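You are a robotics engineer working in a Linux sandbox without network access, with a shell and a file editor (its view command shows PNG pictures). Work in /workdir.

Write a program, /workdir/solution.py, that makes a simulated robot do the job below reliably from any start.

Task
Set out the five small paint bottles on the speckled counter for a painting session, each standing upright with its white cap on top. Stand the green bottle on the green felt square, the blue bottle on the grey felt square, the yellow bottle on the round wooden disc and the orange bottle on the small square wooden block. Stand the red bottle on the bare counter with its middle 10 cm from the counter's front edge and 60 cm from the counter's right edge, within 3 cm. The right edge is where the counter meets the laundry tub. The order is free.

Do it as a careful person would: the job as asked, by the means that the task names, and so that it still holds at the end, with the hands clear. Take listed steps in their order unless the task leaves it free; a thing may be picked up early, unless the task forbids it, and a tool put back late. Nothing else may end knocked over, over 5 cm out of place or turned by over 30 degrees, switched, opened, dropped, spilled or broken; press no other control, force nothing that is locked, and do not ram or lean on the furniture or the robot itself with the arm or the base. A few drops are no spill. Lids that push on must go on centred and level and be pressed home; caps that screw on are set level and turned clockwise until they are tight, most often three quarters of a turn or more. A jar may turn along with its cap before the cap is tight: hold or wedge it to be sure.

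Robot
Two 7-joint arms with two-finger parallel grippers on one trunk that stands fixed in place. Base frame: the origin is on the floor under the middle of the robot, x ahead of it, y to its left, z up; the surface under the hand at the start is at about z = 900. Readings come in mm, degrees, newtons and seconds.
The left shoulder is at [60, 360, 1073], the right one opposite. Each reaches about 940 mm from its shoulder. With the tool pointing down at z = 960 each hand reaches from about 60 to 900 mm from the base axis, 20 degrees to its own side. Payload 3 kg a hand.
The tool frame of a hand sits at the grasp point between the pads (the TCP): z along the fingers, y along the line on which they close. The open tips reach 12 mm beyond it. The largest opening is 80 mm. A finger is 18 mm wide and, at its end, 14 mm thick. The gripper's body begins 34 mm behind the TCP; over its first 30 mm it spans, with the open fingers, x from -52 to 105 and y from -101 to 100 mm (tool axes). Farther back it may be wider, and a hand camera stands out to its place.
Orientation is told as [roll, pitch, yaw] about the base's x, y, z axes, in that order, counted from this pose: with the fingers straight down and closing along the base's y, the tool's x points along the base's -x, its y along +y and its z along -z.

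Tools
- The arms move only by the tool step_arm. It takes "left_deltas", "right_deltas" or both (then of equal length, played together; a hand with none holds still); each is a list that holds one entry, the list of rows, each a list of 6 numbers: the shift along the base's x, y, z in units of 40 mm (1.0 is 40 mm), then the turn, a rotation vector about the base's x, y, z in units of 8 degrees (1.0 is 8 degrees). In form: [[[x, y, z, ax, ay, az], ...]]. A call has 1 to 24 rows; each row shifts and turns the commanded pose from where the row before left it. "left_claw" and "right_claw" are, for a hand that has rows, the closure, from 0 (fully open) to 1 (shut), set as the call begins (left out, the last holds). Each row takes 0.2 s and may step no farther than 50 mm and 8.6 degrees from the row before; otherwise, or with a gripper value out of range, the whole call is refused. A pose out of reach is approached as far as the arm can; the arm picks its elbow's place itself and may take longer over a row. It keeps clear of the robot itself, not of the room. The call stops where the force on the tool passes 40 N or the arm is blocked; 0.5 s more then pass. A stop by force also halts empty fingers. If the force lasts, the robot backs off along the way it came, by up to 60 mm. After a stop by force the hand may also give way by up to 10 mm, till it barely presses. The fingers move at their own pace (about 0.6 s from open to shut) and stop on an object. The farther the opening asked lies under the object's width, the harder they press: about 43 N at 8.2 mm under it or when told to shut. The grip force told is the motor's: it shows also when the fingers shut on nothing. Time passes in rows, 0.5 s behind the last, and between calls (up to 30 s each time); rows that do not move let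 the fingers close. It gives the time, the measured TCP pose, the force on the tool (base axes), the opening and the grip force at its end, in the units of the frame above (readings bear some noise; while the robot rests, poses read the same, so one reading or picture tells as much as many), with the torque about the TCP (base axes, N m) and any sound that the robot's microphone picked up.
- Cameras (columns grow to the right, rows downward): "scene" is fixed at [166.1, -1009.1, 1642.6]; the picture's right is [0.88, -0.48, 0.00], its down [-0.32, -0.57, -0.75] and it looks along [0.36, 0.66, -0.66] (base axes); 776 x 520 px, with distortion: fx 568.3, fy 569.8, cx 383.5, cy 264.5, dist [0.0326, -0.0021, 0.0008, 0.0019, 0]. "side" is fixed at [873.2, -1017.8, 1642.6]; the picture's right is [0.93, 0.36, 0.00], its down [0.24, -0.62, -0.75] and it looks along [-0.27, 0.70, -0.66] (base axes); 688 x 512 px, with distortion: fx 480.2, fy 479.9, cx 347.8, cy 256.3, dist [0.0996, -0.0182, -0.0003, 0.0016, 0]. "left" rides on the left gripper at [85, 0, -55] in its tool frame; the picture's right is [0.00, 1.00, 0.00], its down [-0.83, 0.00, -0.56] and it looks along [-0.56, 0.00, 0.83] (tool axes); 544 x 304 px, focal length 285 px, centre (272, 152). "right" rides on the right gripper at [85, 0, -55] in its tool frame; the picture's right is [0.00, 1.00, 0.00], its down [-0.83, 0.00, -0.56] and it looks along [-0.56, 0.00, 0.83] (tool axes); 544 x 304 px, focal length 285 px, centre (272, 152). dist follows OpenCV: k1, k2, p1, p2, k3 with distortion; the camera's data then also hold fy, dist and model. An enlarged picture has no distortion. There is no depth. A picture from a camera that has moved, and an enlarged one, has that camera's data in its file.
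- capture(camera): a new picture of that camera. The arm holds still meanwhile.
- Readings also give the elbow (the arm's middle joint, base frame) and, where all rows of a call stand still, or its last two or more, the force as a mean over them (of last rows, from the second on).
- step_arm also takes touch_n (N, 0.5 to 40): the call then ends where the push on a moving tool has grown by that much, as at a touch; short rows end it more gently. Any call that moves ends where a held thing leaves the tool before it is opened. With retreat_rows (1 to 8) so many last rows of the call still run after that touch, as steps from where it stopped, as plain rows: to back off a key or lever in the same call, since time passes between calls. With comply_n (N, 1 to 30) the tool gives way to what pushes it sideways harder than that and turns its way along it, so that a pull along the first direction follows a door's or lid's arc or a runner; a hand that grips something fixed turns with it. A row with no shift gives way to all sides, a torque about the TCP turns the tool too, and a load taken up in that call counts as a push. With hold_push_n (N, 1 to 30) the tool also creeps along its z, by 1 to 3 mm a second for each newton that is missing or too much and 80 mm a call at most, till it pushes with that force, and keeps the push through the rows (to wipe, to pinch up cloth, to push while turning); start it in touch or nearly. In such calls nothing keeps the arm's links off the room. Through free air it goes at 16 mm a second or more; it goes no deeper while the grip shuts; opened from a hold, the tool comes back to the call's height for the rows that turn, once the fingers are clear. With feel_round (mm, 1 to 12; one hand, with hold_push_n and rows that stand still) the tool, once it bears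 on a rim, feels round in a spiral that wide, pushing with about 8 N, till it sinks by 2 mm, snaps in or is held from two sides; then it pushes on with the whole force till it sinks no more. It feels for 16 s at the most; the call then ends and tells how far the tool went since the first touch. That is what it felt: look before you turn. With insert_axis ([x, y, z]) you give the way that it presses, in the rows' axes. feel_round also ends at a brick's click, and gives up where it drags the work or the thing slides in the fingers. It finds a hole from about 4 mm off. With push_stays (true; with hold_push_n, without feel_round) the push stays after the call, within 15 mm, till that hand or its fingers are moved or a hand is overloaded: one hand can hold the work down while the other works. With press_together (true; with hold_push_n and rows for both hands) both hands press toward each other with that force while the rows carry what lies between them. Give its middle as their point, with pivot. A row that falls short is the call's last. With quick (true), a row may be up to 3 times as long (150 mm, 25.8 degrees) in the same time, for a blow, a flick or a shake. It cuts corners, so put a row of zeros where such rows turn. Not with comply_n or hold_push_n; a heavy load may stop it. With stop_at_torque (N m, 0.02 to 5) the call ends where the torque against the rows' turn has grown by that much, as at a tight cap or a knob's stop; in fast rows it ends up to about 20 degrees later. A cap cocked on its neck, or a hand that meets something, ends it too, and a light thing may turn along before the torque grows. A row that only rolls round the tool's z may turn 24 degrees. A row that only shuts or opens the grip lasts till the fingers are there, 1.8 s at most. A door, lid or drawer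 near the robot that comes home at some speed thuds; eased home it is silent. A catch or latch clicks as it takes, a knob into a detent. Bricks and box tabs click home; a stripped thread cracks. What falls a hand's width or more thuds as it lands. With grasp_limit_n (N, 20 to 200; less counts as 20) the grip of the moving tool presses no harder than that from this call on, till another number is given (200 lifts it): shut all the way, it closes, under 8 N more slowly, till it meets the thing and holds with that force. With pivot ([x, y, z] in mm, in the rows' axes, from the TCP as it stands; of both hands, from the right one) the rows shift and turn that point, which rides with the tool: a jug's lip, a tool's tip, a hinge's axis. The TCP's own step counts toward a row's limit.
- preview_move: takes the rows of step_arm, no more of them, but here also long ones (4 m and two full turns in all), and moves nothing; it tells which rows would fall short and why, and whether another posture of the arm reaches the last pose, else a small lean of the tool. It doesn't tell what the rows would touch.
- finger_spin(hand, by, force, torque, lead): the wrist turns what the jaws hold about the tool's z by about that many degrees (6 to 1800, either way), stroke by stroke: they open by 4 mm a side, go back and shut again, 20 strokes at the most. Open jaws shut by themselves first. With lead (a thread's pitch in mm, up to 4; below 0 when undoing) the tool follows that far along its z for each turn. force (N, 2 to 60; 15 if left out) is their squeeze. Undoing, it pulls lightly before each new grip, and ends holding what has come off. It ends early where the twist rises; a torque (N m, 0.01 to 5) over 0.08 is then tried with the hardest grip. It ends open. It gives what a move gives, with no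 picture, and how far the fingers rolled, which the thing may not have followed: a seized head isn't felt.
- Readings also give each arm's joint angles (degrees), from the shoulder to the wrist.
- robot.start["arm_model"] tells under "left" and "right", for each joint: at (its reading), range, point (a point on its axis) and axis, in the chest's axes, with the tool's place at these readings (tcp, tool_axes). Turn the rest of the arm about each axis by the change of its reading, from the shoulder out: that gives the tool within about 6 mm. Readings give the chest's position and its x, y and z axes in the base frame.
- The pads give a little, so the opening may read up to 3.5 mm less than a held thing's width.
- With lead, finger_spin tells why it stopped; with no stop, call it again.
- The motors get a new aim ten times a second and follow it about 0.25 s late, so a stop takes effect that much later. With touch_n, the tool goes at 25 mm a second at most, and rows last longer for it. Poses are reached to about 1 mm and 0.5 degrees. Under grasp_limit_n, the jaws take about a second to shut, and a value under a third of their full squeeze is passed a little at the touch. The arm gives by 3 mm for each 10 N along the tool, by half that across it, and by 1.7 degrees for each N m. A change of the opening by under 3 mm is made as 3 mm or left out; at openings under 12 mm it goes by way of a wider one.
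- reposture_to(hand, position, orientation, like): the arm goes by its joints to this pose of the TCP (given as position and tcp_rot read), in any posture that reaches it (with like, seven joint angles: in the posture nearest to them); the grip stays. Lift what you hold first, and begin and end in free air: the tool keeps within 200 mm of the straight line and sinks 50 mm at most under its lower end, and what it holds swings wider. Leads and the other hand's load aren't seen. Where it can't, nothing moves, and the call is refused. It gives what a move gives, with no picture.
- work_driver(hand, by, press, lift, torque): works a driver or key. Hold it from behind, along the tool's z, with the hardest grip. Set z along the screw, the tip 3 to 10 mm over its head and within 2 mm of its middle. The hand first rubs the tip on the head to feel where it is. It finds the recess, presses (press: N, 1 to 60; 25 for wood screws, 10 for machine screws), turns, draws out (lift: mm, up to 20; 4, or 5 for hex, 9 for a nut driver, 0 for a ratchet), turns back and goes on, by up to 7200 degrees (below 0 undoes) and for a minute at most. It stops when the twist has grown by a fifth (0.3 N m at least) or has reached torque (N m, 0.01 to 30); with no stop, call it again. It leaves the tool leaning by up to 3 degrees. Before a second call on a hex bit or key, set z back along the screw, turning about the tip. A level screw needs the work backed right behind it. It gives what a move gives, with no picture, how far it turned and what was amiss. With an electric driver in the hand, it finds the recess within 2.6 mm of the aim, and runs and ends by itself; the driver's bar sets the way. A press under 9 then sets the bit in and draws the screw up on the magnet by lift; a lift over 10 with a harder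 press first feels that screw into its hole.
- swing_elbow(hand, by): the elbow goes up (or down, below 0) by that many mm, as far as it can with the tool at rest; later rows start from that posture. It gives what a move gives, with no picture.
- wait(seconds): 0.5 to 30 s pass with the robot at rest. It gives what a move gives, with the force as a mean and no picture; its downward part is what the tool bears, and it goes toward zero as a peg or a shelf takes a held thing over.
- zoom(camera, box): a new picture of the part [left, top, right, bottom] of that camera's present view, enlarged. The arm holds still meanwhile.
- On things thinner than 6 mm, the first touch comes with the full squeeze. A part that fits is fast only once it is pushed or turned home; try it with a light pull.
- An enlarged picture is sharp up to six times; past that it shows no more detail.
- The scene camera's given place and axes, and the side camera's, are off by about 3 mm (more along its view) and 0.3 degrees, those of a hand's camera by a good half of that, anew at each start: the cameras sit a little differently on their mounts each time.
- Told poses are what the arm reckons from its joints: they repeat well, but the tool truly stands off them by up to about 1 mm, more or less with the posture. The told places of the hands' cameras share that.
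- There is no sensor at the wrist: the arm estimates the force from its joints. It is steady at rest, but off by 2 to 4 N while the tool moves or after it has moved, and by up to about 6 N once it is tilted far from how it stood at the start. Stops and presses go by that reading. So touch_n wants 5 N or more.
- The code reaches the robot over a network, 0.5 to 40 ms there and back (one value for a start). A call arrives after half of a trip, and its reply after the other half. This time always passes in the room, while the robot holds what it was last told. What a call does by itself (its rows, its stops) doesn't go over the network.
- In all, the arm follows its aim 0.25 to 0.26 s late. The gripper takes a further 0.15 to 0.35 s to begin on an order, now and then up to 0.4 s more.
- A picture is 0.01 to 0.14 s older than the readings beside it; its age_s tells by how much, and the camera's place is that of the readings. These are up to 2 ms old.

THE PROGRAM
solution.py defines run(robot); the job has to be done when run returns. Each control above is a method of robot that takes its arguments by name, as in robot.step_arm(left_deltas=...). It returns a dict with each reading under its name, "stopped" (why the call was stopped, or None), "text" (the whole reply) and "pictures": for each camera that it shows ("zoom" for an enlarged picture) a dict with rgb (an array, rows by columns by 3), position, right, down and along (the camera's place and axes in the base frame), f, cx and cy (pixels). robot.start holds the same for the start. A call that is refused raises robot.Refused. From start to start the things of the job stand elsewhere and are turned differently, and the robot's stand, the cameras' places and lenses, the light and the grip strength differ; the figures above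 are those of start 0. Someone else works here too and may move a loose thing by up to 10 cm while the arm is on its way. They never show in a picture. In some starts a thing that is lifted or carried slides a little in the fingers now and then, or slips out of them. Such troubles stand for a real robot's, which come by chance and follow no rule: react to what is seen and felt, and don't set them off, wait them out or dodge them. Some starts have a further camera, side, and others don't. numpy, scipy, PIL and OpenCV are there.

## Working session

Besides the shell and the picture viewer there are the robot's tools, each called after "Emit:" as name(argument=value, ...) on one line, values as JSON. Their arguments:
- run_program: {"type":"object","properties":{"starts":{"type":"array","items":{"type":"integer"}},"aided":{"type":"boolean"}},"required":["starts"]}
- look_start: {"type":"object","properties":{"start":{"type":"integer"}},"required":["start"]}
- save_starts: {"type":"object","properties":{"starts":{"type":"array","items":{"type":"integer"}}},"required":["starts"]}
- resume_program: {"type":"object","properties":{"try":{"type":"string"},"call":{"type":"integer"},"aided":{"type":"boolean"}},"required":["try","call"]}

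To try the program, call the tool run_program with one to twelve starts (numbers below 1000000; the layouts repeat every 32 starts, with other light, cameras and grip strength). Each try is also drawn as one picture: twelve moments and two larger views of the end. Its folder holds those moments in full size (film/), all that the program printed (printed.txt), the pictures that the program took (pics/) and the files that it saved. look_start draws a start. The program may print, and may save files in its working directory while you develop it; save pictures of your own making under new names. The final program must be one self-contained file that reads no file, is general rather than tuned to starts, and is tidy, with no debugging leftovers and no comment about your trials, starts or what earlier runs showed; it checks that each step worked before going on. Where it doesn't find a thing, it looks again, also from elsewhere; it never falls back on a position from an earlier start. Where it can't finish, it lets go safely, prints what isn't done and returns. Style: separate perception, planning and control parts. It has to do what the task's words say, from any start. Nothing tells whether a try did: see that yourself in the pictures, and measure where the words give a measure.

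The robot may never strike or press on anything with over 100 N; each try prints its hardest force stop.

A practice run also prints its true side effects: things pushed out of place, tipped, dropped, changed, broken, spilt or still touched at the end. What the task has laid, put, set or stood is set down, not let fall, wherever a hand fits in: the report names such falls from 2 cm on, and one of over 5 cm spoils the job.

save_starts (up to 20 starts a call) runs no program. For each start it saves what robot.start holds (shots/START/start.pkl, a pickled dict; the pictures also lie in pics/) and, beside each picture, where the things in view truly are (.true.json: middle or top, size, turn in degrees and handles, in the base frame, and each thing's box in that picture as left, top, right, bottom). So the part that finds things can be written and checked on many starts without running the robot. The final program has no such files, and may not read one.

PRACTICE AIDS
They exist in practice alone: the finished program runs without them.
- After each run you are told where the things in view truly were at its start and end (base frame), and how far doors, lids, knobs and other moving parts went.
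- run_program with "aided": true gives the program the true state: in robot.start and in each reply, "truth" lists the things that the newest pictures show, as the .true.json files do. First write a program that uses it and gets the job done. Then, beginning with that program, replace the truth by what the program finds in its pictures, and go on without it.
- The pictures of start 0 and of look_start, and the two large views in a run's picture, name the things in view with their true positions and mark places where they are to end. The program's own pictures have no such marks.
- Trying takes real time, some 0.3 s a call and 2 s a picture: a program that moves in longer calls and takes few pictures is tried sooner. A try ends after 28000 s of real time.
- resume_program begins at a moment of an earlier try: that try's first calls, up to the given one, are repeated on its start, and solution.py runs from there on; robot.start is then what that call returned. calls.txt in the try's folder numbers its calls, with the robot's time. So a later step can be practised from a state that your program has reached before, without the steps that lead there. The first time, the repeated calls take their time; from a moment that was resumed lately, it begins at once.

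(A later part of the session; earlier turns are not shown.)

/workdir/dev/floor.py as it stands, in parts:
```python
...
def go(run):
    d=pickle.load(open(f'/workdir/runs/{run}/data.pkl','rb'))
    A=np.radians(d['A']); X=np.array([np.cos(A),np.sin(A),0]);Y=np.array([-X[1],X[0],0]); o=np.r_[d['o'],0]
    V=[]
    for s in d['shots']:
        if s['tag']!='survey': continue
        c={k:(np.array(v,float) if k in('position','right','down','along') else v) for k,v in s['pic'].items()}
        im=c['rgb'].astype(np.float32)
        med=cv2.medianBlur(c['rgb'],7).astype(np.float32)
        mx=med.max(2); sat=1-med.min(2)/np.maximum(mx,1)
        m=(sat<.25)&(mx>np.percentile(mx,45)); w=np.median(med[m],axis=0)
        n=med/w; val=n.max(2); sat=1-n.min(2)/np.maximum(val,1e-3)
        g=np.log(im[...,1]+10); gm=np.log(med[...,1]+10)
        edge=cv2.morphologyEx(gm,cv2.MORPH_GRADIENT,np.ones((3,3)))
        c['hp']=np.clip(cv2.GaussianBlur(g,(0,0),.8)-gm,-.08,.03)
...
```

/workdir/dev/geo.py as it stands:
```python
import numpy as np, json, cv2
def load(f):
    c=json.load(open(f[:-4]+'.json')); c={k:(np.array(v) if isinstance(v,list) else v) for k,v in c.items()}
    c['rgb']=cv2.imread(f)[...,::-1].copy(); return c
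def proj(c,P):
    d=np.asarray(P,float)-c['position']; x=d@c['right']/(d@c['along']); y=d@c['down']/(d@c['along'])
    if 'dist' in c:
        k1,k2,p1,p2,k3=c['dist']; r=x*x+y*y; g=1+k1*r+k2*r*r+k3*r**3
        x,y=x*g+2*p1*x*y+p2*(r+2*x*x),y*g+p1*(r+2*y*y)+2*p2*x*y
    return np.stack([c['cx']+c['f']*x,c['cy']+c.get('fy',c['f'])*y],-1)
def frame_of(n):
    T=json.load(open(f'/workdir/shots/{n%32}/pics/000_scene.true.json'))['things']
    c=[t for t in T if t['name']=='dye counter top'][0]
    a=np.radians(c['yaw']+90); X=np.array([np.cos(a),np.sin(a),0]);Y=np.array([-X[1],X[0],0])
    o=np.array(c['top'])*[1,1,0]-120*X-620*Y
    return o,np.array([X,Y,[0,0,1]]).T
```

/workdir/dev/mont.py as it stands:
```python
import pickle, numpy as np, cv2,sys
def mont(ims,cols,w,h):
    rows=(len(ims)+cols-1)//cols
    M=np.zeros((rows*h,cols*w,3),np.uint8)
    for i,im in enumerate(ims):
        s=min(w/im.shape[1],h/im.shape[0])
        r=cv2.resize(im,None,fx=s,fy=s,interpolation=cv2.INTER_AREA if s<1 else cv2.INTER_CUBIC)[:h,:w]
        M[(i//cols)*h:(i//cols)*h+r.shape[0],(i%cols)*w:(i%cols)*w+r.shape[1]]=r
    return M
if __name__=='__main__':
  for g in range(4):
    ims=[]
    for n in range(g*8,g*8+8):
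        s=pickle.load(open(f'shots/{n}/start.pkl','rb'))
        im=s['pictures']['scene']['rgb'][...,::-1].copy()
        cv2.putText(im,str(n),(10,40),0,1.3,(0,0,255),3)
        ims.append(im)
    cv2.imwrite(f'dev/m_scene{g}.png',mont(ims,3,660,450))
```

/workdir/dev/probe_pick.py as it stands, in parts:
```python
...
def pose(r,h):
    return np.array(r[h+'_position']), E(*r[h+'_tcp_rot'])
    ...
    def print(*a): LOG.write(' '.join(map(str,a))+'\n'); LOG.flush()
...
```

View /workdir/dev/s.png

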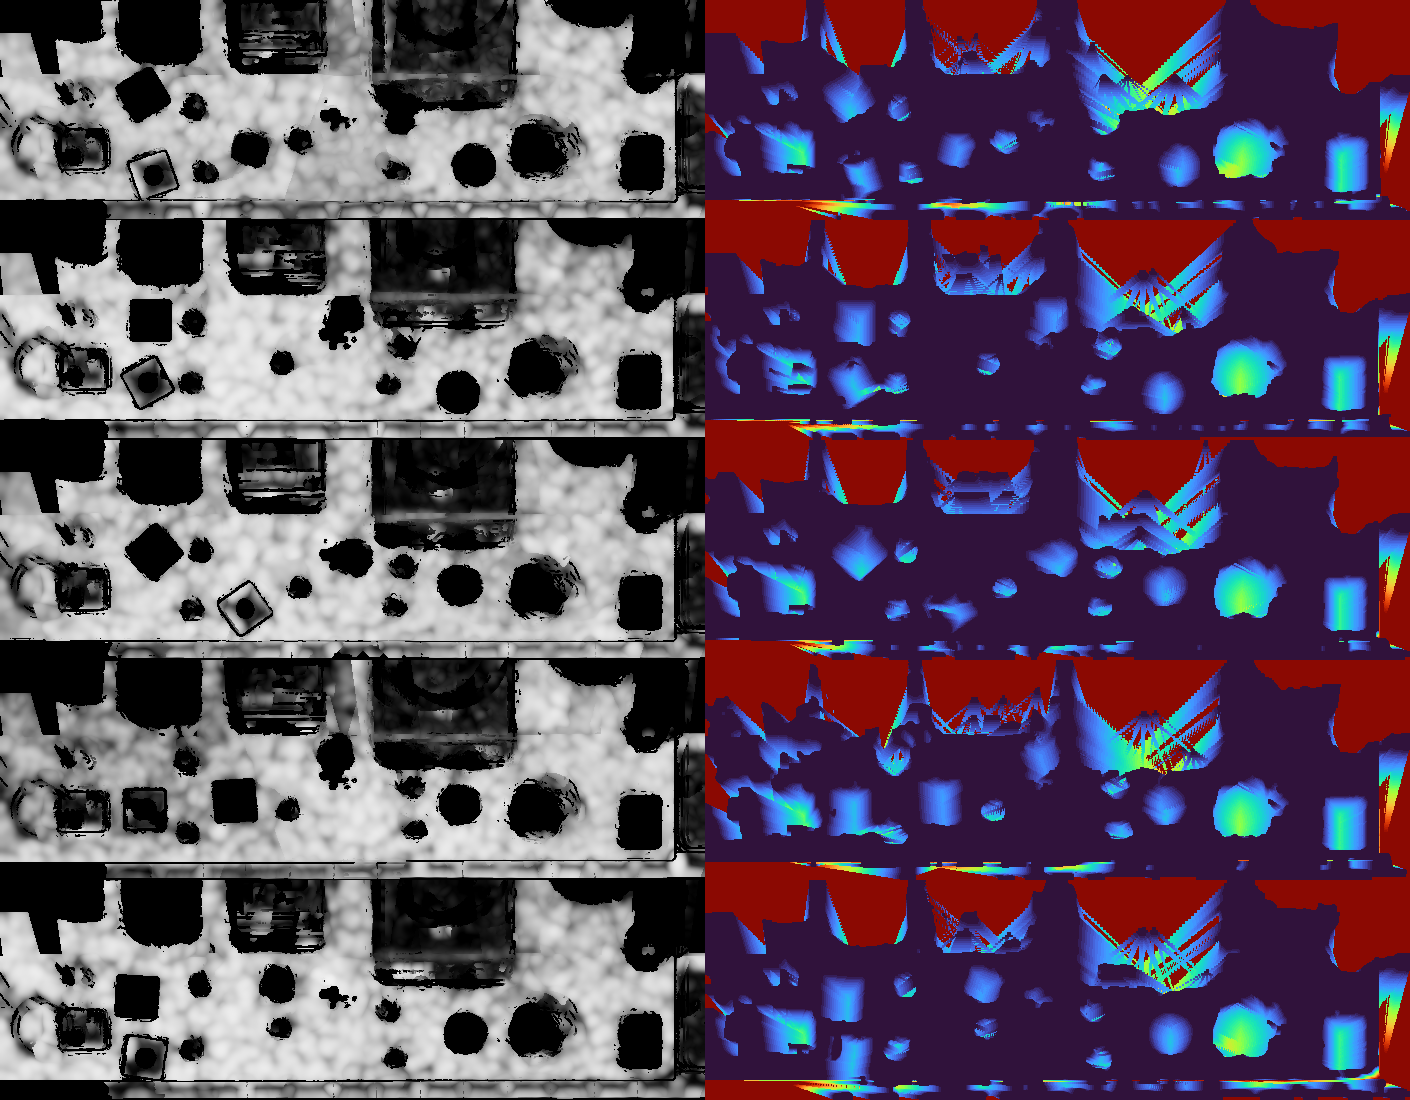

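```bash
mkdir -p /workdir/src; cd /workdir; cat > src/a_head.py <<'E'
"""Set five paint bottles out on their places on the counter.

Perception turns hand-camera pictures into the counter's edges, the poses of the job's things
and a map of everything else.  Planning picks arm, grasp and route.  Control moves the arms,
checks every step and looks again whenever the world is not as expected.

Lengths are in mm, angles in degrees, forces in N.  Points are in the base frame, except
"counter coordinates": u runs back from the front edge, v leftwards from the right edge.
"""
import itertools
from dataclasses import dataclass, field, replace

import cv2
import numpy as np
from scipy import ndimage, sparse
from scipy.sparse.csgraph import dijkstra
from scipy.spatial.transform import Rotation, Slerp

# --------------------------------------------------------------------------------------------
# The job and the robot
# --------------------------------------------------------------------------------------------

COUNTER_Z = 900.0
PLACES = {"yellow": "disc", "green": "green felt", "blue": "grey felt", "orange": "block", "red": None}
RED_SPOT = np.array([100.0, 600.0])
BOTTLE_RADIUS, BOTTLE_HEIGHT = 16.5, 98.0
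SHOULDERS = {"left": np.array([60.0, 360.0, 1073.0]), "right": np.array([60.0, -360.0, 1073.0])}
CAMERA_MOUNT = np.array([85.0, 0.0, -55.0])
UP = np.array([0.0, 0.0, 1.0])


@dataclass
class Pose:
    """A place and an orientation: of a hand's tool frame, or of the middle of a thing's base."""
    point: np.ndarray
    turn: Rotation

    def carry(self, points):
        return self.turn.apply(points) + self.point

    def shifted(self, shift):
        return Pose(self.point + shift, self.turn)

    def at_height(self, z):
        return Pose(np.r_[self.point[:2], z], self.turn)

    @property
    def axis(self):
        return self.turn.apply(UP)


def about_z(angle):
    return Rotation.from_euler("z", angle, degrees=True)


def tool_turn(yaw, pitch=0.0, roll=0.0):
    """The tool's axes for the robot's roll, pitch and yaw."""
    return Rotation.from_euler("xyz", [roll, pitch, yaw], degrees=True) * Rotation.from_euler("y", 180, degrees=True)


def bearing(vector):
    return np.degrees(np.arctan2(vector[1], vector[0]))


def flat_distance(a, b):
    return float(np.hypot(a[0] - b[0], a[1] - b[1]))


def box_points(xs, ys, zs):
    return np.array(list(itertools.product(xs, ys, zs)), float)


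E
cat > src/b_see.py <<'E'
# --------------------------------------------------------------------------------------------
# Perception: pictures
# --------------------------------------------------------------------------------------------

TONES = ["hidden", "pale", "grey", "dark", "other", "red", "orange", "wood", "yellow", "green", "blue", "pink"]
TONE = {name: index for index, name in enumerate(TONES)}
HUES = {"red": (-14, 9), "orange": (9, 27), "wood": (27, 41.5), "yellow": (41.5, 70),
        "green": (95, 165), "blue": (212, 232), "pink": (312, 346)}


def finger_corners(opening, side):
    """Corners of one finger in the tool frame."""
    inner = opening / 2
    tip = box_points((-10, 10), (inner, inner + 15), (12, -10))
    root = box_points((-12, 12), (inner, inner + 30), (-34,))
    return np.vstack([tip, root]) * [1, side, 1]


def balanced_hsv(rgb):
    """Hue, saturation and value, with the picture's bright dull parts taken as white."""
    rgb = rgb.astype(np.float32)
    top = rgb.max(axis=2)
    dull = rgb.min(axis=2) > 0.7 * top
    bright = dull & (top >= np.percentile(top, 50))
    white = np.median(rgb[bright], axis=0) if bright.any() else np.full(3, top.mean())
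    return cv2.split(cv2.cvtColor(rgb / np.maximum(white, 1).astype(np.float32), cv2.COLOR_RGB2HSV))


def tones_of(rgb):
    hue, saturation, value = balanced_hsv(cv2.GaussianBlur(rgb, (0, 0), 0.7))
    tones = np.select([value > 0.8, value > 0.42], [TONE["pale"], TONE["grey"]], TONE["dark"]).astype(np.uint8)
    coloured = (saturation > 0.2) & (value > 0.28)
    tones[coloured] = TONE["other"]
    for name, (low, high) in HUES.items():
        tones[coloured & ((hue - low) % 360 < high - low)] = TONE[name]
    return tones


def speckles_of(rgb):
    """The fine pattern along the picture's rows, and where the surface is plain enough to be counter."""
    ground = cv2.medianBlur(rgb, 7)
    _, saturation, value = balanced_hsv(ground)
    level = np.log(ground[..., 1].astype(np.float32) + 10)
    edges = cv2.morphologyEx(level, cv2.MORPH_GRADIENT, np.ones((3, 3)))
    detail = cv2.GaussianBlur(np.log(rgb[..., 1].astype(np.float32) + 10), (0, 0), 0.9) - level
    detail = np.clip(detail, -0.08, 0.03)
    return detail - cv2.blur(detail, (9, 1)), (saturation < 0.14) & (value > 0.55) & (edges < 0.07)


class View:
    """A hand camera's picture: its geometry, the tone of each pixel and where it shows bare counter."""

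    def __init__(self, picture, hand_pose, opening):
        self.origin = np.array(picture["position"], float)
        lens = [[picture["f"], 0, picture["cx"]], [0, picture["f"], picture["cy"]], [0, 0, 1]]
        self.matrix = np.array(lens) @ np.array([picture["right"], picture["down"], picture["along"]], float)
        rgb = np.ascontiguousarray(picture["rgb"], np.uint8)
        self.tones = tones_of(rgb)
        self.speckles, self.plain = speckles_of(rgb)
        fingers = np.zeros_like(self.tones)
        for side in (-1, 1):
            fill_hull(fingers, self.project(hand_pose.carry(finger_corners(opening, side))), 1)
        fingers = cv2.dilate(fingers, np.ones((9, 9))) > 0
        self.tones[fingers] = TONE["hidden"]
        self.plain &= ~fingers
        self.bare = np.zeros_like(self.plain)

    def project(self, points):
        rays = (points - self.origin) @ self.matrix.T
        return rays[..., :2] / np.maximum(rays[..., 2:], 5.0)

    def on_level(self, pixels, z):
        """Where the rays through these pixels meet the level z."""
        rays = np.c_[pixels, np.ones(len(pixels))] @ np.linalg.inv(self.matrix).T
        return self.origin + rays * (z - self.origin[2]) / np.minimum(rays[:, 2:], -1e-6)

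    def sample(self, image, points):
        """The image's values at these points of the room, zero outside the picture."""
        column, row = np.moveaxis(np.rint(self.project(points)).astype(int), -1, 0)
        inside = (column >= 0) & (column < image.shape[1]) & (row >= 0) & (row < image.shape[0])
        return image[row * inside, column * inside] * inside

    def counter_homography(self):
        return self.matrix @ np.c_[np.eye(3)[:, :2], COUNTER_Z * UP - self.origin]

    def mark_bare(self, other):
        """Add the pixels whose speckles the other view shows at the same place on the counter's level."""
        warp = self.counter_homography() @ np.linalg.inv(other.counter_homography())
        size = self.plain.shape[::-1]
        theirs = cv2.warpPerspective(other.speckles, warp, size)
        both = self.plain & (cv2.warpPerspective(other.plain.astype(np.float32), warp, size) > 0.9)
        weight = both.astype(np.float32)

        def mean(image):
            return cv2.GaussianBlur(image * weight, (0, 0), 6)

        agreement = 0
        for shift in itertools.product((-1, 0, 1), repeat=2):
            moved = np.roll(theirs, shift, (0, 1))
            spread = np.sqrt((mean(self.speckles ** 2) + 1e-5) * (mean(moved ** 2) + 1e-5))
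            agreement = np.maximum(agreement, mean(self.speckles * moved) / spread)
        bare = (both & (agreement > 0.45) & (mean(weight) > 0.3)).astype(np.uint8)
        self.bare |= cv2.morphologyEx(bare, cv2.MORPH_OPEN, np.ones((4, 4))) > 0


def fill_hull(canvas, pixels, value):
    hull = cv2.convexHull(np.rint(np.clip(pixels, -4000, 4000) * 8).astype(np.int32))
    cv2.fillConvexPoly(canvas, hull, value, shift=3)


# --------------------------------------------------------------------------------------------
# Perception: the things of the job
# --------------------------------------------------------------------------------------------

class Model:
    """What a thing looks like: convex parts, each with a score for every tone seen on it.

    The first part is a halo round the thing, in which its own tone counts against it.
    """

    def __init__(self, tone, radius, height, halo, parts, headings=(0,), anchors=None):
        self.tone, self.radius, self.height, self.headings = tone, radius, height, headings
        self.anchors = anchors or [tone]
        self.outlines = [halo] + [points for points, _ in parts]
        self.middles = np.array([points.mean(axis=0) for points in self.outlines])
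        self.points = np.vstack(self.outlines)
        self.splits = np.cumsum([len(points) for points in self.outlines])[:-1]
        self.scores = np.zeros((len(parts) + 2, len(TONES)), np.float32)
        self.scores[1, TONE[tone]] = -1
        for row, (_, liked) in zip(self.scores[2:], parts):
            row[1:] = -0.7
            row[[TONE[name] for name in liked]] = list(liked.values())


def rings(*profile):
    angles = np.linspace(0, 2 * np.pi, 20, endpoint=False)
    return np.vstack([np.c_[r * np.cos(angles), r * np.sin(angles), np.full(20, z)] for r, z in profile])


def slab(side, height):
    return box_points((-side / 2, side / 2), (-side / 2, side / 2), (0, height))


def bottle_model(tone):
    r = BOTTLE_RADIUS
    paint = {tone: 1.0}
    label = {tone: 1.0, "pale": 0.15, "grey": 0.15, "dark": 0.0}
    parts = [(rings((r, 0), (r, 13)), {**paint, "grey": 0.0, "dark": 0.0}),
             (rings((r, 13), (r, 58)), label),
             (rings((r, 58), (r, 72), (14.5, 78), (10, 82)), paint),
             (rings((11.7, 83), (11.7, BOTTLE_HEIGHT)), {"pale": 0.3, "grey": 0.0})]
    return Model(tone, r, BOTTLE_HEIGHT, rings((r + 6, -5), (r + 6, 80)), parts)


def felt_model(tone, dot):
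    parts = [(slab(80, 4), {tone: 1.0}), (rings((14, 6)), {dot: 3.0, tone: -2.0})]
    return Model(tone, 48, 6, slab(96, 4), parts, headings=(0, 22, 45, 68), anchors=[tone, dot])


MODELS = {
    "green felt": felt_model("green", "yellow"),
    "grey felt": felt_model("grey", "pink"),
    "disc": Model("wood", 38, 8, rings((46, 0), (46, 8)), [(rings((38, 0), (38, 8)), {"wood": 1.0})]),
    "block": Model("wood", 33, 24, slab(64, 24), [(slab(50, 24), {"wood": 1.0, "red": 0.5, "orange": 0.3})],
                   headings=(0, 22, 45, 68)),
    **{tone: bottle_model(tone) for tone in PLACES},
}


@dataclass
class Thing:
    name: str
    pose: Pose

    @property
    def model(self):
        return MODELS[self.name]

    @property
    def is_bottle(self):
        return self.name in PLACES

    @property
    def middle(self):
        return self.pose.point + self.pose.axis * self.model.height / 2

    @property
    def tilt(self):
        return float(np.degrees(np.arccos(np.clip(self.pose.axis[2], -1, 1))))

    def depth_in(self, view):
        """Orders things from front to back; felts and the disc lie behind all else."""
        return np.linalg.norm(self.middle - view.origin) + (1000 if self.model.height < 10 else 0)

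    def draw(self, view):
        """The window of the picture that the thing covers and the part seen in each pixel, or None."""
        pixels = view.project(self.pose.carry(self.model.points))
        low = np.maximum(np.floor(pixels.min(axis=0)), 0).astype(int)
        high = np.minimum(np.ceil(pixels.max(axis=0)) + 1, view.tones.shape[::-1]).astype(int)
        if (high <= low).any():
            return None
        canvas = np.zeros((high - low)[::-1], np.uint8)
        outlines = np.split(pixels - low, self.model.splits)
        ranges = np.linalg.norm(self.pose.carry(self.model.middles[1:]) - view.origin, axis=1)
        for part in (0, *(np.argsort(-ranges) + 1)):
            fill_hull(canvas, outlines[part], int(part) + 1)
        return np.s_[low[1]:high[1], low[0]:high[0]], canvas


def level_under(point, things):
    """The height of what a bottle would stand on at this point."""
    heights = [thing.model.height for thing in things
               if not thing.is_bottle and flat_distance(point, thing.middle) < thing.model.radius - 4]
    return COUNTER_Z + max(heights, default=0)


class Evidence:
    """Judges poses of one thing against some views, given where the other things are."""

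    def __init__(self, views, others):
        self.views, self.others = views, others
        self.backdrops = [self._backdrop(view) for view in views]

    def _backdrop(self, view):
        claim = np.zeros(view.tones.shape, np.float32)
        depth = np.full(view.tones.shape, np.inf, np.float32)
        for thing in sorted(self.others, key=lambda other: -other.depth_in(view)):
            drawn = thing.draw(view)
            if drawn:
                window, parts = drawn
                solid = parts > 1
                claim[window][solid] = thing.model.scores[parts, view.tones[window]][solid]
                depth[window][solid] = thing.depth_in(view)
        return claim, depth

    def _pixels(self, thing):
        """For each view: part, tone and rival score of the thing's pixels that nothing hides."""
        for view, (claim, depth) in zip(self.views, self.backdrops):
            drawn = thing.draw(view)
            if drawn:
                window, parts = drawn
                shown = np.where(parts > 1, depth[window] > thing.depth_in(view), (parts > 0) & np.isinf(depth[window]))
                shown &= view.tones[window] != TONE["hidden"]
                yield parts[shown], view.tones[window][shown], claim[window][shown]

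    def gain(self, thing):
        """How much better the pictures are explained with the thing there than without it."""
        return sum(float((thing.model.scores[parts, tones] - claim).sum()) for parts, tones, claim in self._pixels(thing))

    def match(self, thing):
        """The share of fitting pixels in the thing's worst part, and how many of its pixels are in view."""
        scores = thing.model.scores
        counts = np.zeros(scores.shape)
        for parts, tones, _ in self._pixels(thing):
            np.add.at(counts, (parts, tones), 1)
        totals = counts.sum(axis=1)
        shares = ((counts * (scores >= 0)).sum(axis=1) + 20) / (totals + 20)
        return float(shares[1:].min()), int(totals[2:].sum())

    def refine(self, thing, free=False, steps=(6, 3, 1.5, 0.7)):
        """Climb to the best pose nearby; if free, a bottle may also rise and tip."""
        slides = [np.r_[axis, 0, 0, 0] for axis in np.eye(3)[:3 if free else 2]]
        spins = [UP] if len(thing.model.headings) > 1 or thing.tilt > 45 else []
        if free:
            spins = [thing.pose.turn.apply(axis) for axis in np.eye(3)[:2]]
        moves = slides + [np.r_[0, 0, 0, axis] for axis in spins]
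        best = self.gain(thing)
        for step in steps:
            for _ in range(12):
                before = best
                for move, sign in itertools.product(moves, (step, -step)):
                    spin = Rotation.from_rotvec(move[3:] * sign * 1.5, degrees=True)
                    foot = thing.middle + spin.apply(thing.pose.point - thing.middle) + move[:3] * sign
                    trial = replace(thing, pose=Pose(foot, spin * thing.pose.turn))
                    gain = self.gain(trial)
                    if gain > best:
                        thing, best = trial, gain
                if best == before:
                    break
        return thing

    def guesses(self, name, lying):
        """Poses that would put the thing on each patch of its tones that nothing else explains."""
        model = MODELS[name]
        for view, (claim, _) in zip(self.views, self.backdrops):
            for tone in model.anchors:
                patches = ((view.tones == TONE[tone]) & (claim <= 0)) | (claim < 0)
                patches = cv2.morphologyEx(patches.astype(np.uint8), cv2.MORPH_OPEN, np.ones((3, 3)))
                _, _, stats, centres = cv2.connectedComponentsWithStats(patches)
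                centres = centres[1:][stats[1:, cv2.CC_STAT_AREA] > 40]
                if lying:
                    for point, heading, along in itertools.product(
                            view.on_level(centres, COUNTER_Z + BOTTLE_RADIUS), range(0, 360, 30), (6, 40, 68, 90)):
                        turn = Rotation.from_euler("yz", [90, heading], degrees=True)
                        yield Thing(name, Pose(point - turn.apply(UP) * along, turn))
                else:
                    for height in (8, 45, 72, 96) if name in PLACES else (model.height,):
                        for point, heading in itertools.product(view.on_level(centres, COUNTER_Z + height), model.headings):
                            level = level_under(point, self.others) if name in PLACES else COUNTER_Z
                            yield Thing(name, Pose(np.r_[point[:2], level], about_z(heading)))

    def search(self, name, allowed, lying=False):
        """The best convincing pose of the thing at an allowed place in these views, or None."""
        distinct = {}
        for guess in self.guesses(name, lying):
            if allowed(guess.middle):
                distinct.setdefault(tuple(np.rint(guess.pose.carry([[0, 0, 0], [60, 0, 60]]) / 8).ravel()), guess)
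        promising = sorted(distinct.values(), key=self.gain, reverse=True)[:8]
        rough = sorted((self.refine(guess, steps=(6, 3)) for guess in promising), key=self.gain, reverse=True)
        for thing in rough[:4]:
            thing = self.refine(thing, steps=(1.5, 0.7))
            if self.convincing(thing):
                return thing
        return None

    def convincing(self, thing):
        share, pixels = self.match(thing)
        return share > 0.6 and pixels > 400 and self.gain(thing) > 0.15 * pixels


E
cat > dev/lib.py <<'E'
import sys,pickle,glob,types
import numpy as np,cv2
def load_src(parts='abcde'):
    src=''.join(open(f).read() for f in sorted(glob.glob('/workdir/src/?_*.py')) if f.split('/')[-1][0] in parts)
    m=types.ModuleType('sol'); sys.modules['sol']=m; exec(compile(src,'sol','exec'),m.__dict__); open('/tmp/sol.py','w').write(src); return m
NAMES=['green','green felt','blue','grey felt','yellow','disc','orange','block','red']
def truth_things(T):
    L=[t for t in T if t['name'] in('paint bottle','felt patch','printing block','wooden blank')]
    assert len(L)==9,len(L); return dict(zip(NAMES,L))
def mkview(S,s):
    r,p,y=s['rot']; v=S.View(s['pic'],S.Pose(np.array(s['pos']),S.tool_turn(y,p,r)),s['width']); v.rgb=s['pic']['rgb']; v.hand=s['hand']; return v
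PAL=np.array([(0,0,0),(235,235,235),(140,140,140),(60,60,60),(200,200,0),(0,0,255),(0,128,255),(90,150,190),(0,255,255),(0,200,0),(255,60,0),(200,0,255)],np.uint8)
def overlay(S,v,things):
    im=v.rgb[...,::-1].copy()
    for t in things:
        d=t.draw(v)
        if d:
            w,c=d; c=np.where(c>1,c,0).astype(np.uint8); e=cv2.morphologyEx(c,cv2.MORPH_GRADIENT,np.ones((2,2)))>0; im[w][e]=(255,0,255)
    return im
E
cat > dev/t_things.py <<'E'
import sys,time; sys.path.insert(0,'/workdir/dev')
from lib import *
from mont import mont
S=load_src('ab')
np.set_printoptions(precision=1,suppress=True,linewidth=200)
for f in sorted(glob.glob('/workdir/runs/007*/data.pkl'))[int(sys.argv[1]):int(sys.argv[2])]:
    d=pickle.load(open(f,'rb')); th=truth_things(d['truth']); t0=time.time()
    V=[mkview(S,s) for s in d['shots'] if s['tag']=='survey']
    A=np.radians(d['A']); X=np.array([np.cos(A),np.sin(A)])
    allowed=lambda p:0<(p[:2]-d['o'])@X<400
    K={}
    for n in S.MODELS:
        t=S.Evidence(V,list(K.values())).search(n,allowed)
        if t: K[n]=t
        else: print('missing',n)
    out=[]
    for n in K:
        E=S.Evidence(V,[t for k,t in K.items() if k!=n]); K[n]=E.refine(K[n]); sh,px=E.match(K[n])
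        out.append('%s %.1f (%.2f %.2f)'%(n,np.linalg.norm(K[n].middle[:2]-th[n]['centre'][:2]),sh,E.gain(K[n])/px))
    print(f[14:26],'%.0fs'%(time.time()-t0),' | '.join(out))
    C=[mkview(S,s) for s in d['shots'] if s['tag']=='close']; out=[]
    for n,v in zip(NAMES,C):
        E=S.Evidence([v],[t for k,t in K.items() if k!=n]); t=E.refine(K[n]); sh,px=E.match(t)
        out.append('%s %s (%.2f %.2f)'%(n,S.about_z(-d['A']).apply(t.middle-th[n]['centre'])[:2],sh,E.gain(t)/px))
    print('    ',' | '.join(out))
ims=[]
for v in [V[3],V[5],C[0],C[4],C[6]]: ims+= [overlay(S,v,K.values())[::-1,::-1],PAL[v.tones][::-1,::-1]]
cv2.imwrite('/workdir/dev/s.png',mont(ims,2,680,380))
E
python dev/t_things.py 0 3
```

```text
007_start33/ 5s green felt 2.6 (0.82 0.94) | grey felt 2.0 (0.87 0.94) | disc 3.9 (0.91 0.82) | block 1.9 (0.88 0.73) | yellow 3.5 (0.82 0.41) | green 1.3 (0.75 0.43) | blue 1.7 (0.81 0.43) | orange 3.6 (0.83 0.56) | red 3.0 (0.77 0.46)
     green [-2.2  1. ] (0.80 0.54) | green felt [0.9 0.7] (0.87 0.99) | blue [-0.6  2.3] (0.82 0.39) | grey felt [0.7 2.9] (0.90 1.01) | yellow [-2.8 -2.8] (0.72 0.49) | disc [-2.2 -2.4] (0.98 0.96) | orange [-3.  -2.7] (0.81 0.60) | block [0.7 0.2] (0.92 0.82) | red [-1.7 -2.6] (0.89 0.51)
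007_start34/ 5s green felt 2.6 (0.81 0.91) | grey felt 0.6 (0.89 0.97) | disc 1.3 (0.93 0.88) | block 1.3 (0.88 0.75) | yellow 1.0 (0.82 0.54) | green 0.9 (0.73 0.49) | blue 1.8 (0.78 0.48) | orange 0.7 (0.88 0.56) | red 0.7 (0.82 0.52)
     green [-1.6 -0.1] (0.79 0.42) | green felt [ 0.6 -0.3] (0.84 0.96) | blue [-1.8  0.5] (0.81 0.40) | grey felt [-0.1  2.9] (0.88 1.03) | yellow [-0.9  1. ] (0.71 0.52) | disc [-0.1  1.3] (0.96 0.94) | orange [-0.7  1.5] (0.77 0.49) | block [0.4 1.4] (0.94 0.86) | red [-2.8  0.5] (0.50 0.54)
007_start36/ 5s green felt 0.7 (0.84 0.95) | grey felt 0.9 (0.90 1.00) | disc 2.4 (0.95 0.90) | block 2.2 (0.90 0.77) | yellow 1.9 (0.83 0.46) | green 1.9 (0.77 0.42) | blue 2.2 (0.87 0.58) | orange 1.3 (0.91 0.54) | red 1.3 (0.87 0.51)
     green [-2.3  0.2] (0.77 0.36) | green felt [-1. -1.] (0.88 1.01) | blue [-3.1  0.4] (0.93 0.60) | grey felt [-1.9  1.3] (0.85 1.00) | yellow [-1.4  0.5] (0.89 0.47) | disc [-1.9  0.1] (0.98 0.97) | orange [-2.7  0.5] (0.77 0.49) | block [-1.6  0. ] (0.94 0.86) | red [-0.8  0.2] (0.85 0.46)
```

View /workdir/dev/s.png

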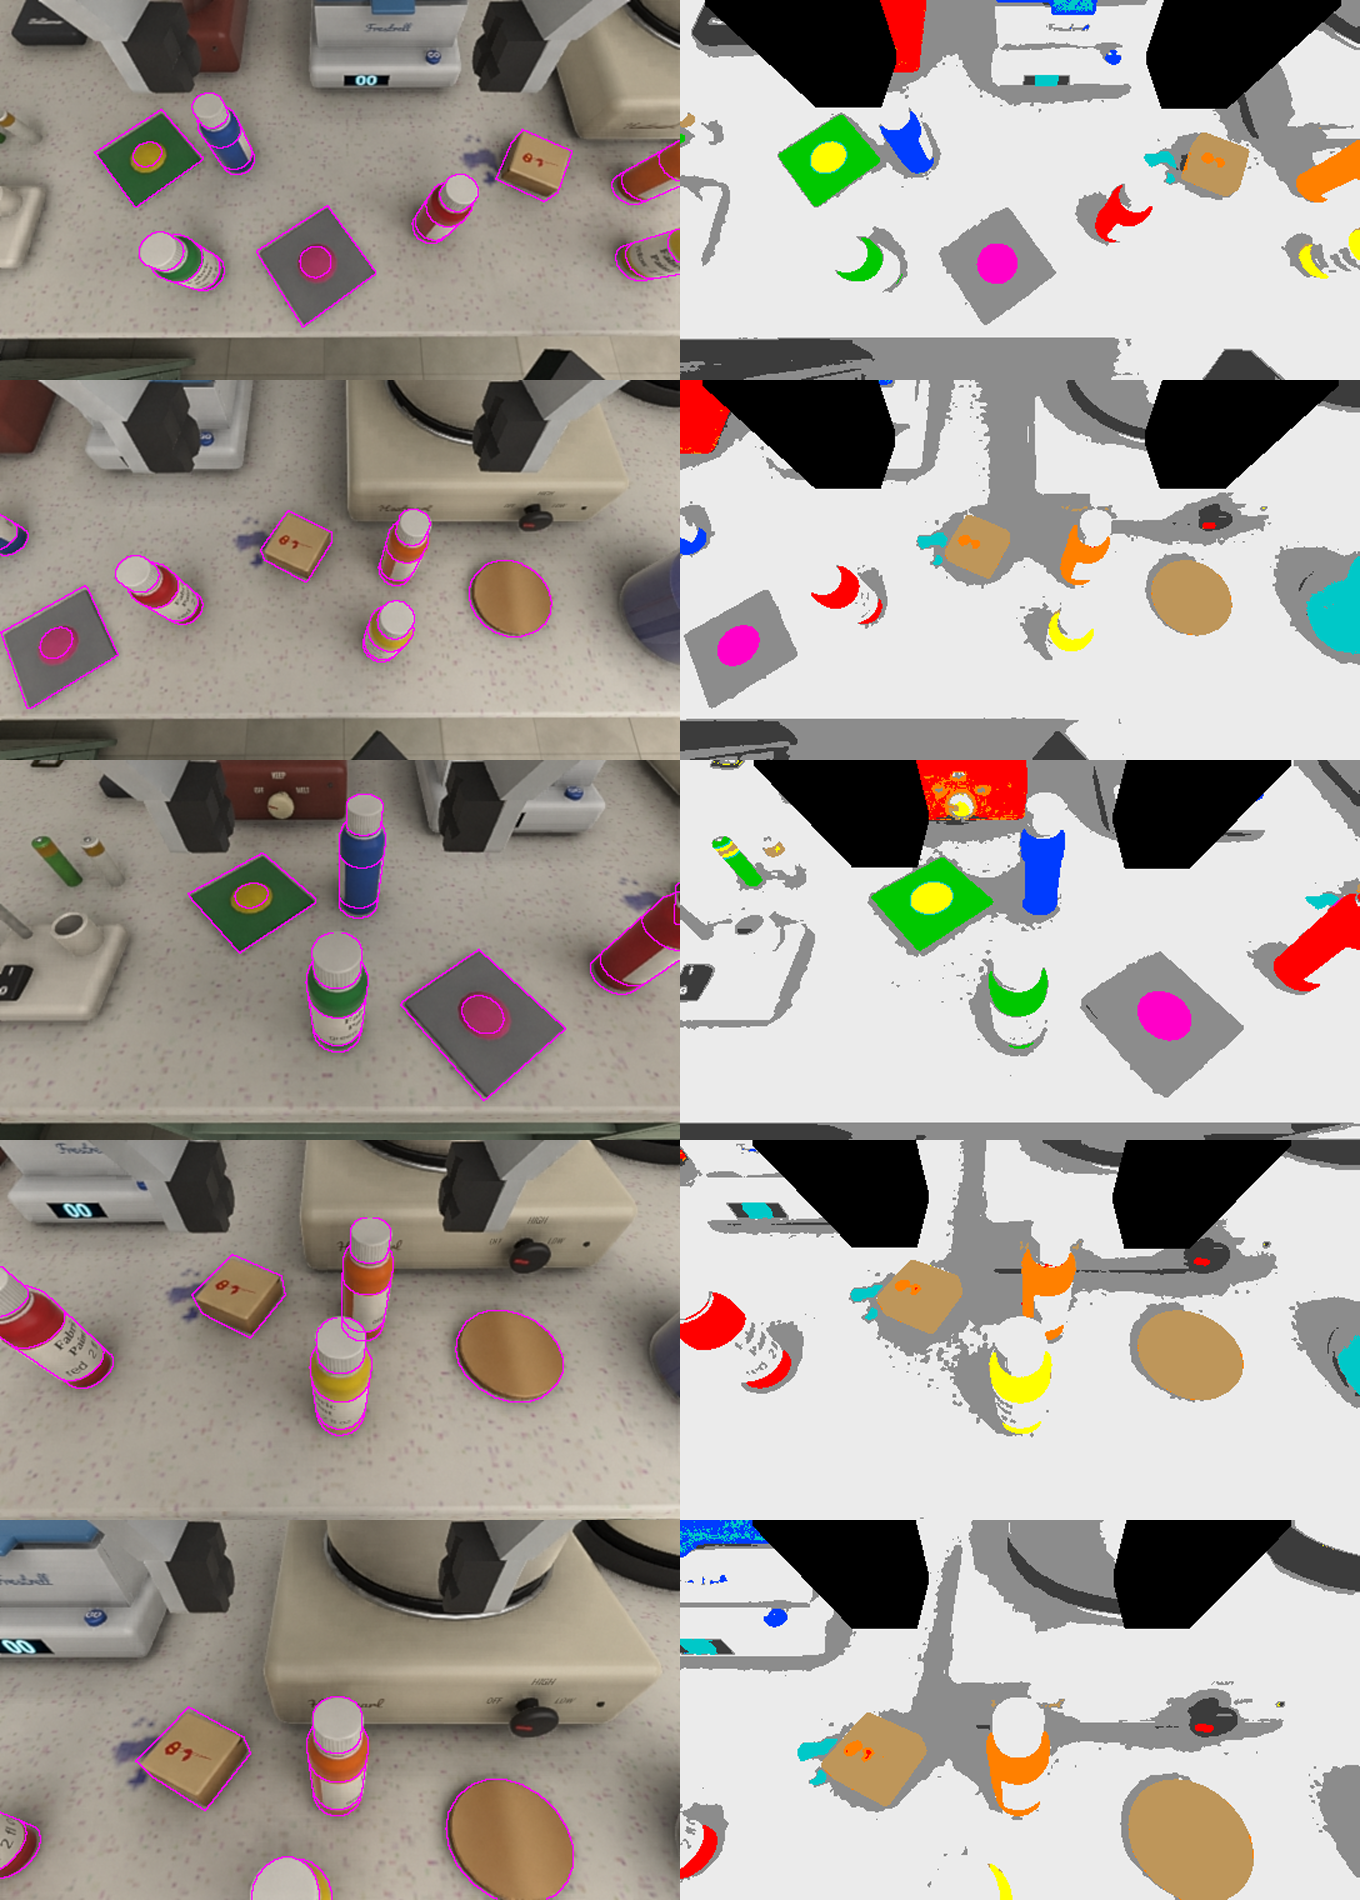

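```bash
cd /workdir; cat > dev/t_grey.py <<'E'
import sys,time,json; sys.path.insert(0,'/workdir/dev')
from lib import *
from mont import mont
import geo
S=load_src('ab')
ims=[]
for n in range(32):
    st=pickle.load(open(f'shots/{n}/start.pkl','rb'))
    for h in('left','right'):
        p=st['pictures'][h]; rgb=cv2.GaussianBlur(p['rgb'],(0,0),1.5)
        hue,sat,val=S.balanced_hsv(rgb); t=S.tones_of(p['rgb'])
        b=sat*np.cos(np.radians(hue-222))
        pink=(t==S.TONE['pink'])
        if pink.sum()>150:
            ring=(cv2.dilate(pink.astype(np.uint8),np.ones((17,17)))>0)&~(cv2.dilate(pink.astype(np.uint8),np.ones((11,11)))>0)&(sat<.2)
            print(n,h,'felt b',np.percentile(b[ring],[10,50]).round(3),'val',np.percentile(val[ring],[10,90]).round(2))
            im=p['rgb'][...,::-1].copy(); im[(b>.04)&(sat<.2)&(val<.9)&(val>.35)]=(255,255,0); ims.append(im[::-1,::-1])
cv2.imwrite('dev/s.png',mont(ims[:16],4,408,228))
E
python dev/t_grey.py
```

```text
0 left felt b [0.072 0.081] val [0.58 0.64]
1 left felt b [-0.007  0.085] val [0.63 1.11]
2 left felt b [0.064 0.079] val [0.6  0.61]
3 left felt b [0.073 0.089] val [0.57 0.63]
4 left felt b [0.085 0.087] val [0.71 0.74]
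4 right felt b [0.083 0.09 ] val [0.68 0.71]
5 left felt b [-0.03   0.076] val [0.58 0.98]
6 left felt b [0.059 0.069] val [0.58 0.61]
7 left felt b [0.085 0.092] val [0.58 0.62]
8 left felt b [-0.011  0.074] val [0.56 1.11]
9 left felt b [0.003 0.09 ] val [0.56 1.01]
11 left felt b [0.067 0.089] val [0.63 0.65]
12 left felt b [0.063 0.074] val [0.59 0.61]
13 left felt b [0.071 0.081] val [0.63 0.67]
14 left felt b [0.081 0.083] val [0.62 0.68]
14 right felt b [0.009 0.055] val [0.62 1.25]
15 left felt b [0.087 0.095] val [0.61 0.66]
16 left felt b [0.064 0.074] val [0.61 0.66]
17 left felt b [0.019 0.091] val [0.6  0.98]
18 left felt b [0.076 0.087] val [0.56 0.58]
19 left felt b [0.075 0.084] val [0.64 0.67]
20 left felt b [0.07  0.081] val [0.57 0.62]
21 left felt b [0.058 0.069] val [0.59 0.64]
22 left felt b [0.086 0.094] val [0.66 0.68]
22 right felt b [0.001 0.067] val [0.63 0.8 ]
23 left felt b [0.003 0.077] val [0.68 0.95]
23 right felt b [0.078 0.099] val [0.63 0.68]
24 left felt b [0.063 0.067] val [0.53 0.57]
25 left felt b [0.078 0.086] val [0.63 0.68]
26 left felt b [-0.012  0.062] val [0.57 0.96]
28 left felt b [0.074 0.079] val [0.62 0.67]
29 left felt b [-0.01   0.083] val [0.58 1.  ]
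30 left felt b [0.062 0.071] val [0.56 0.6 ]
31 left felt b [0.069 0.079] val [0.61 0.64]
```

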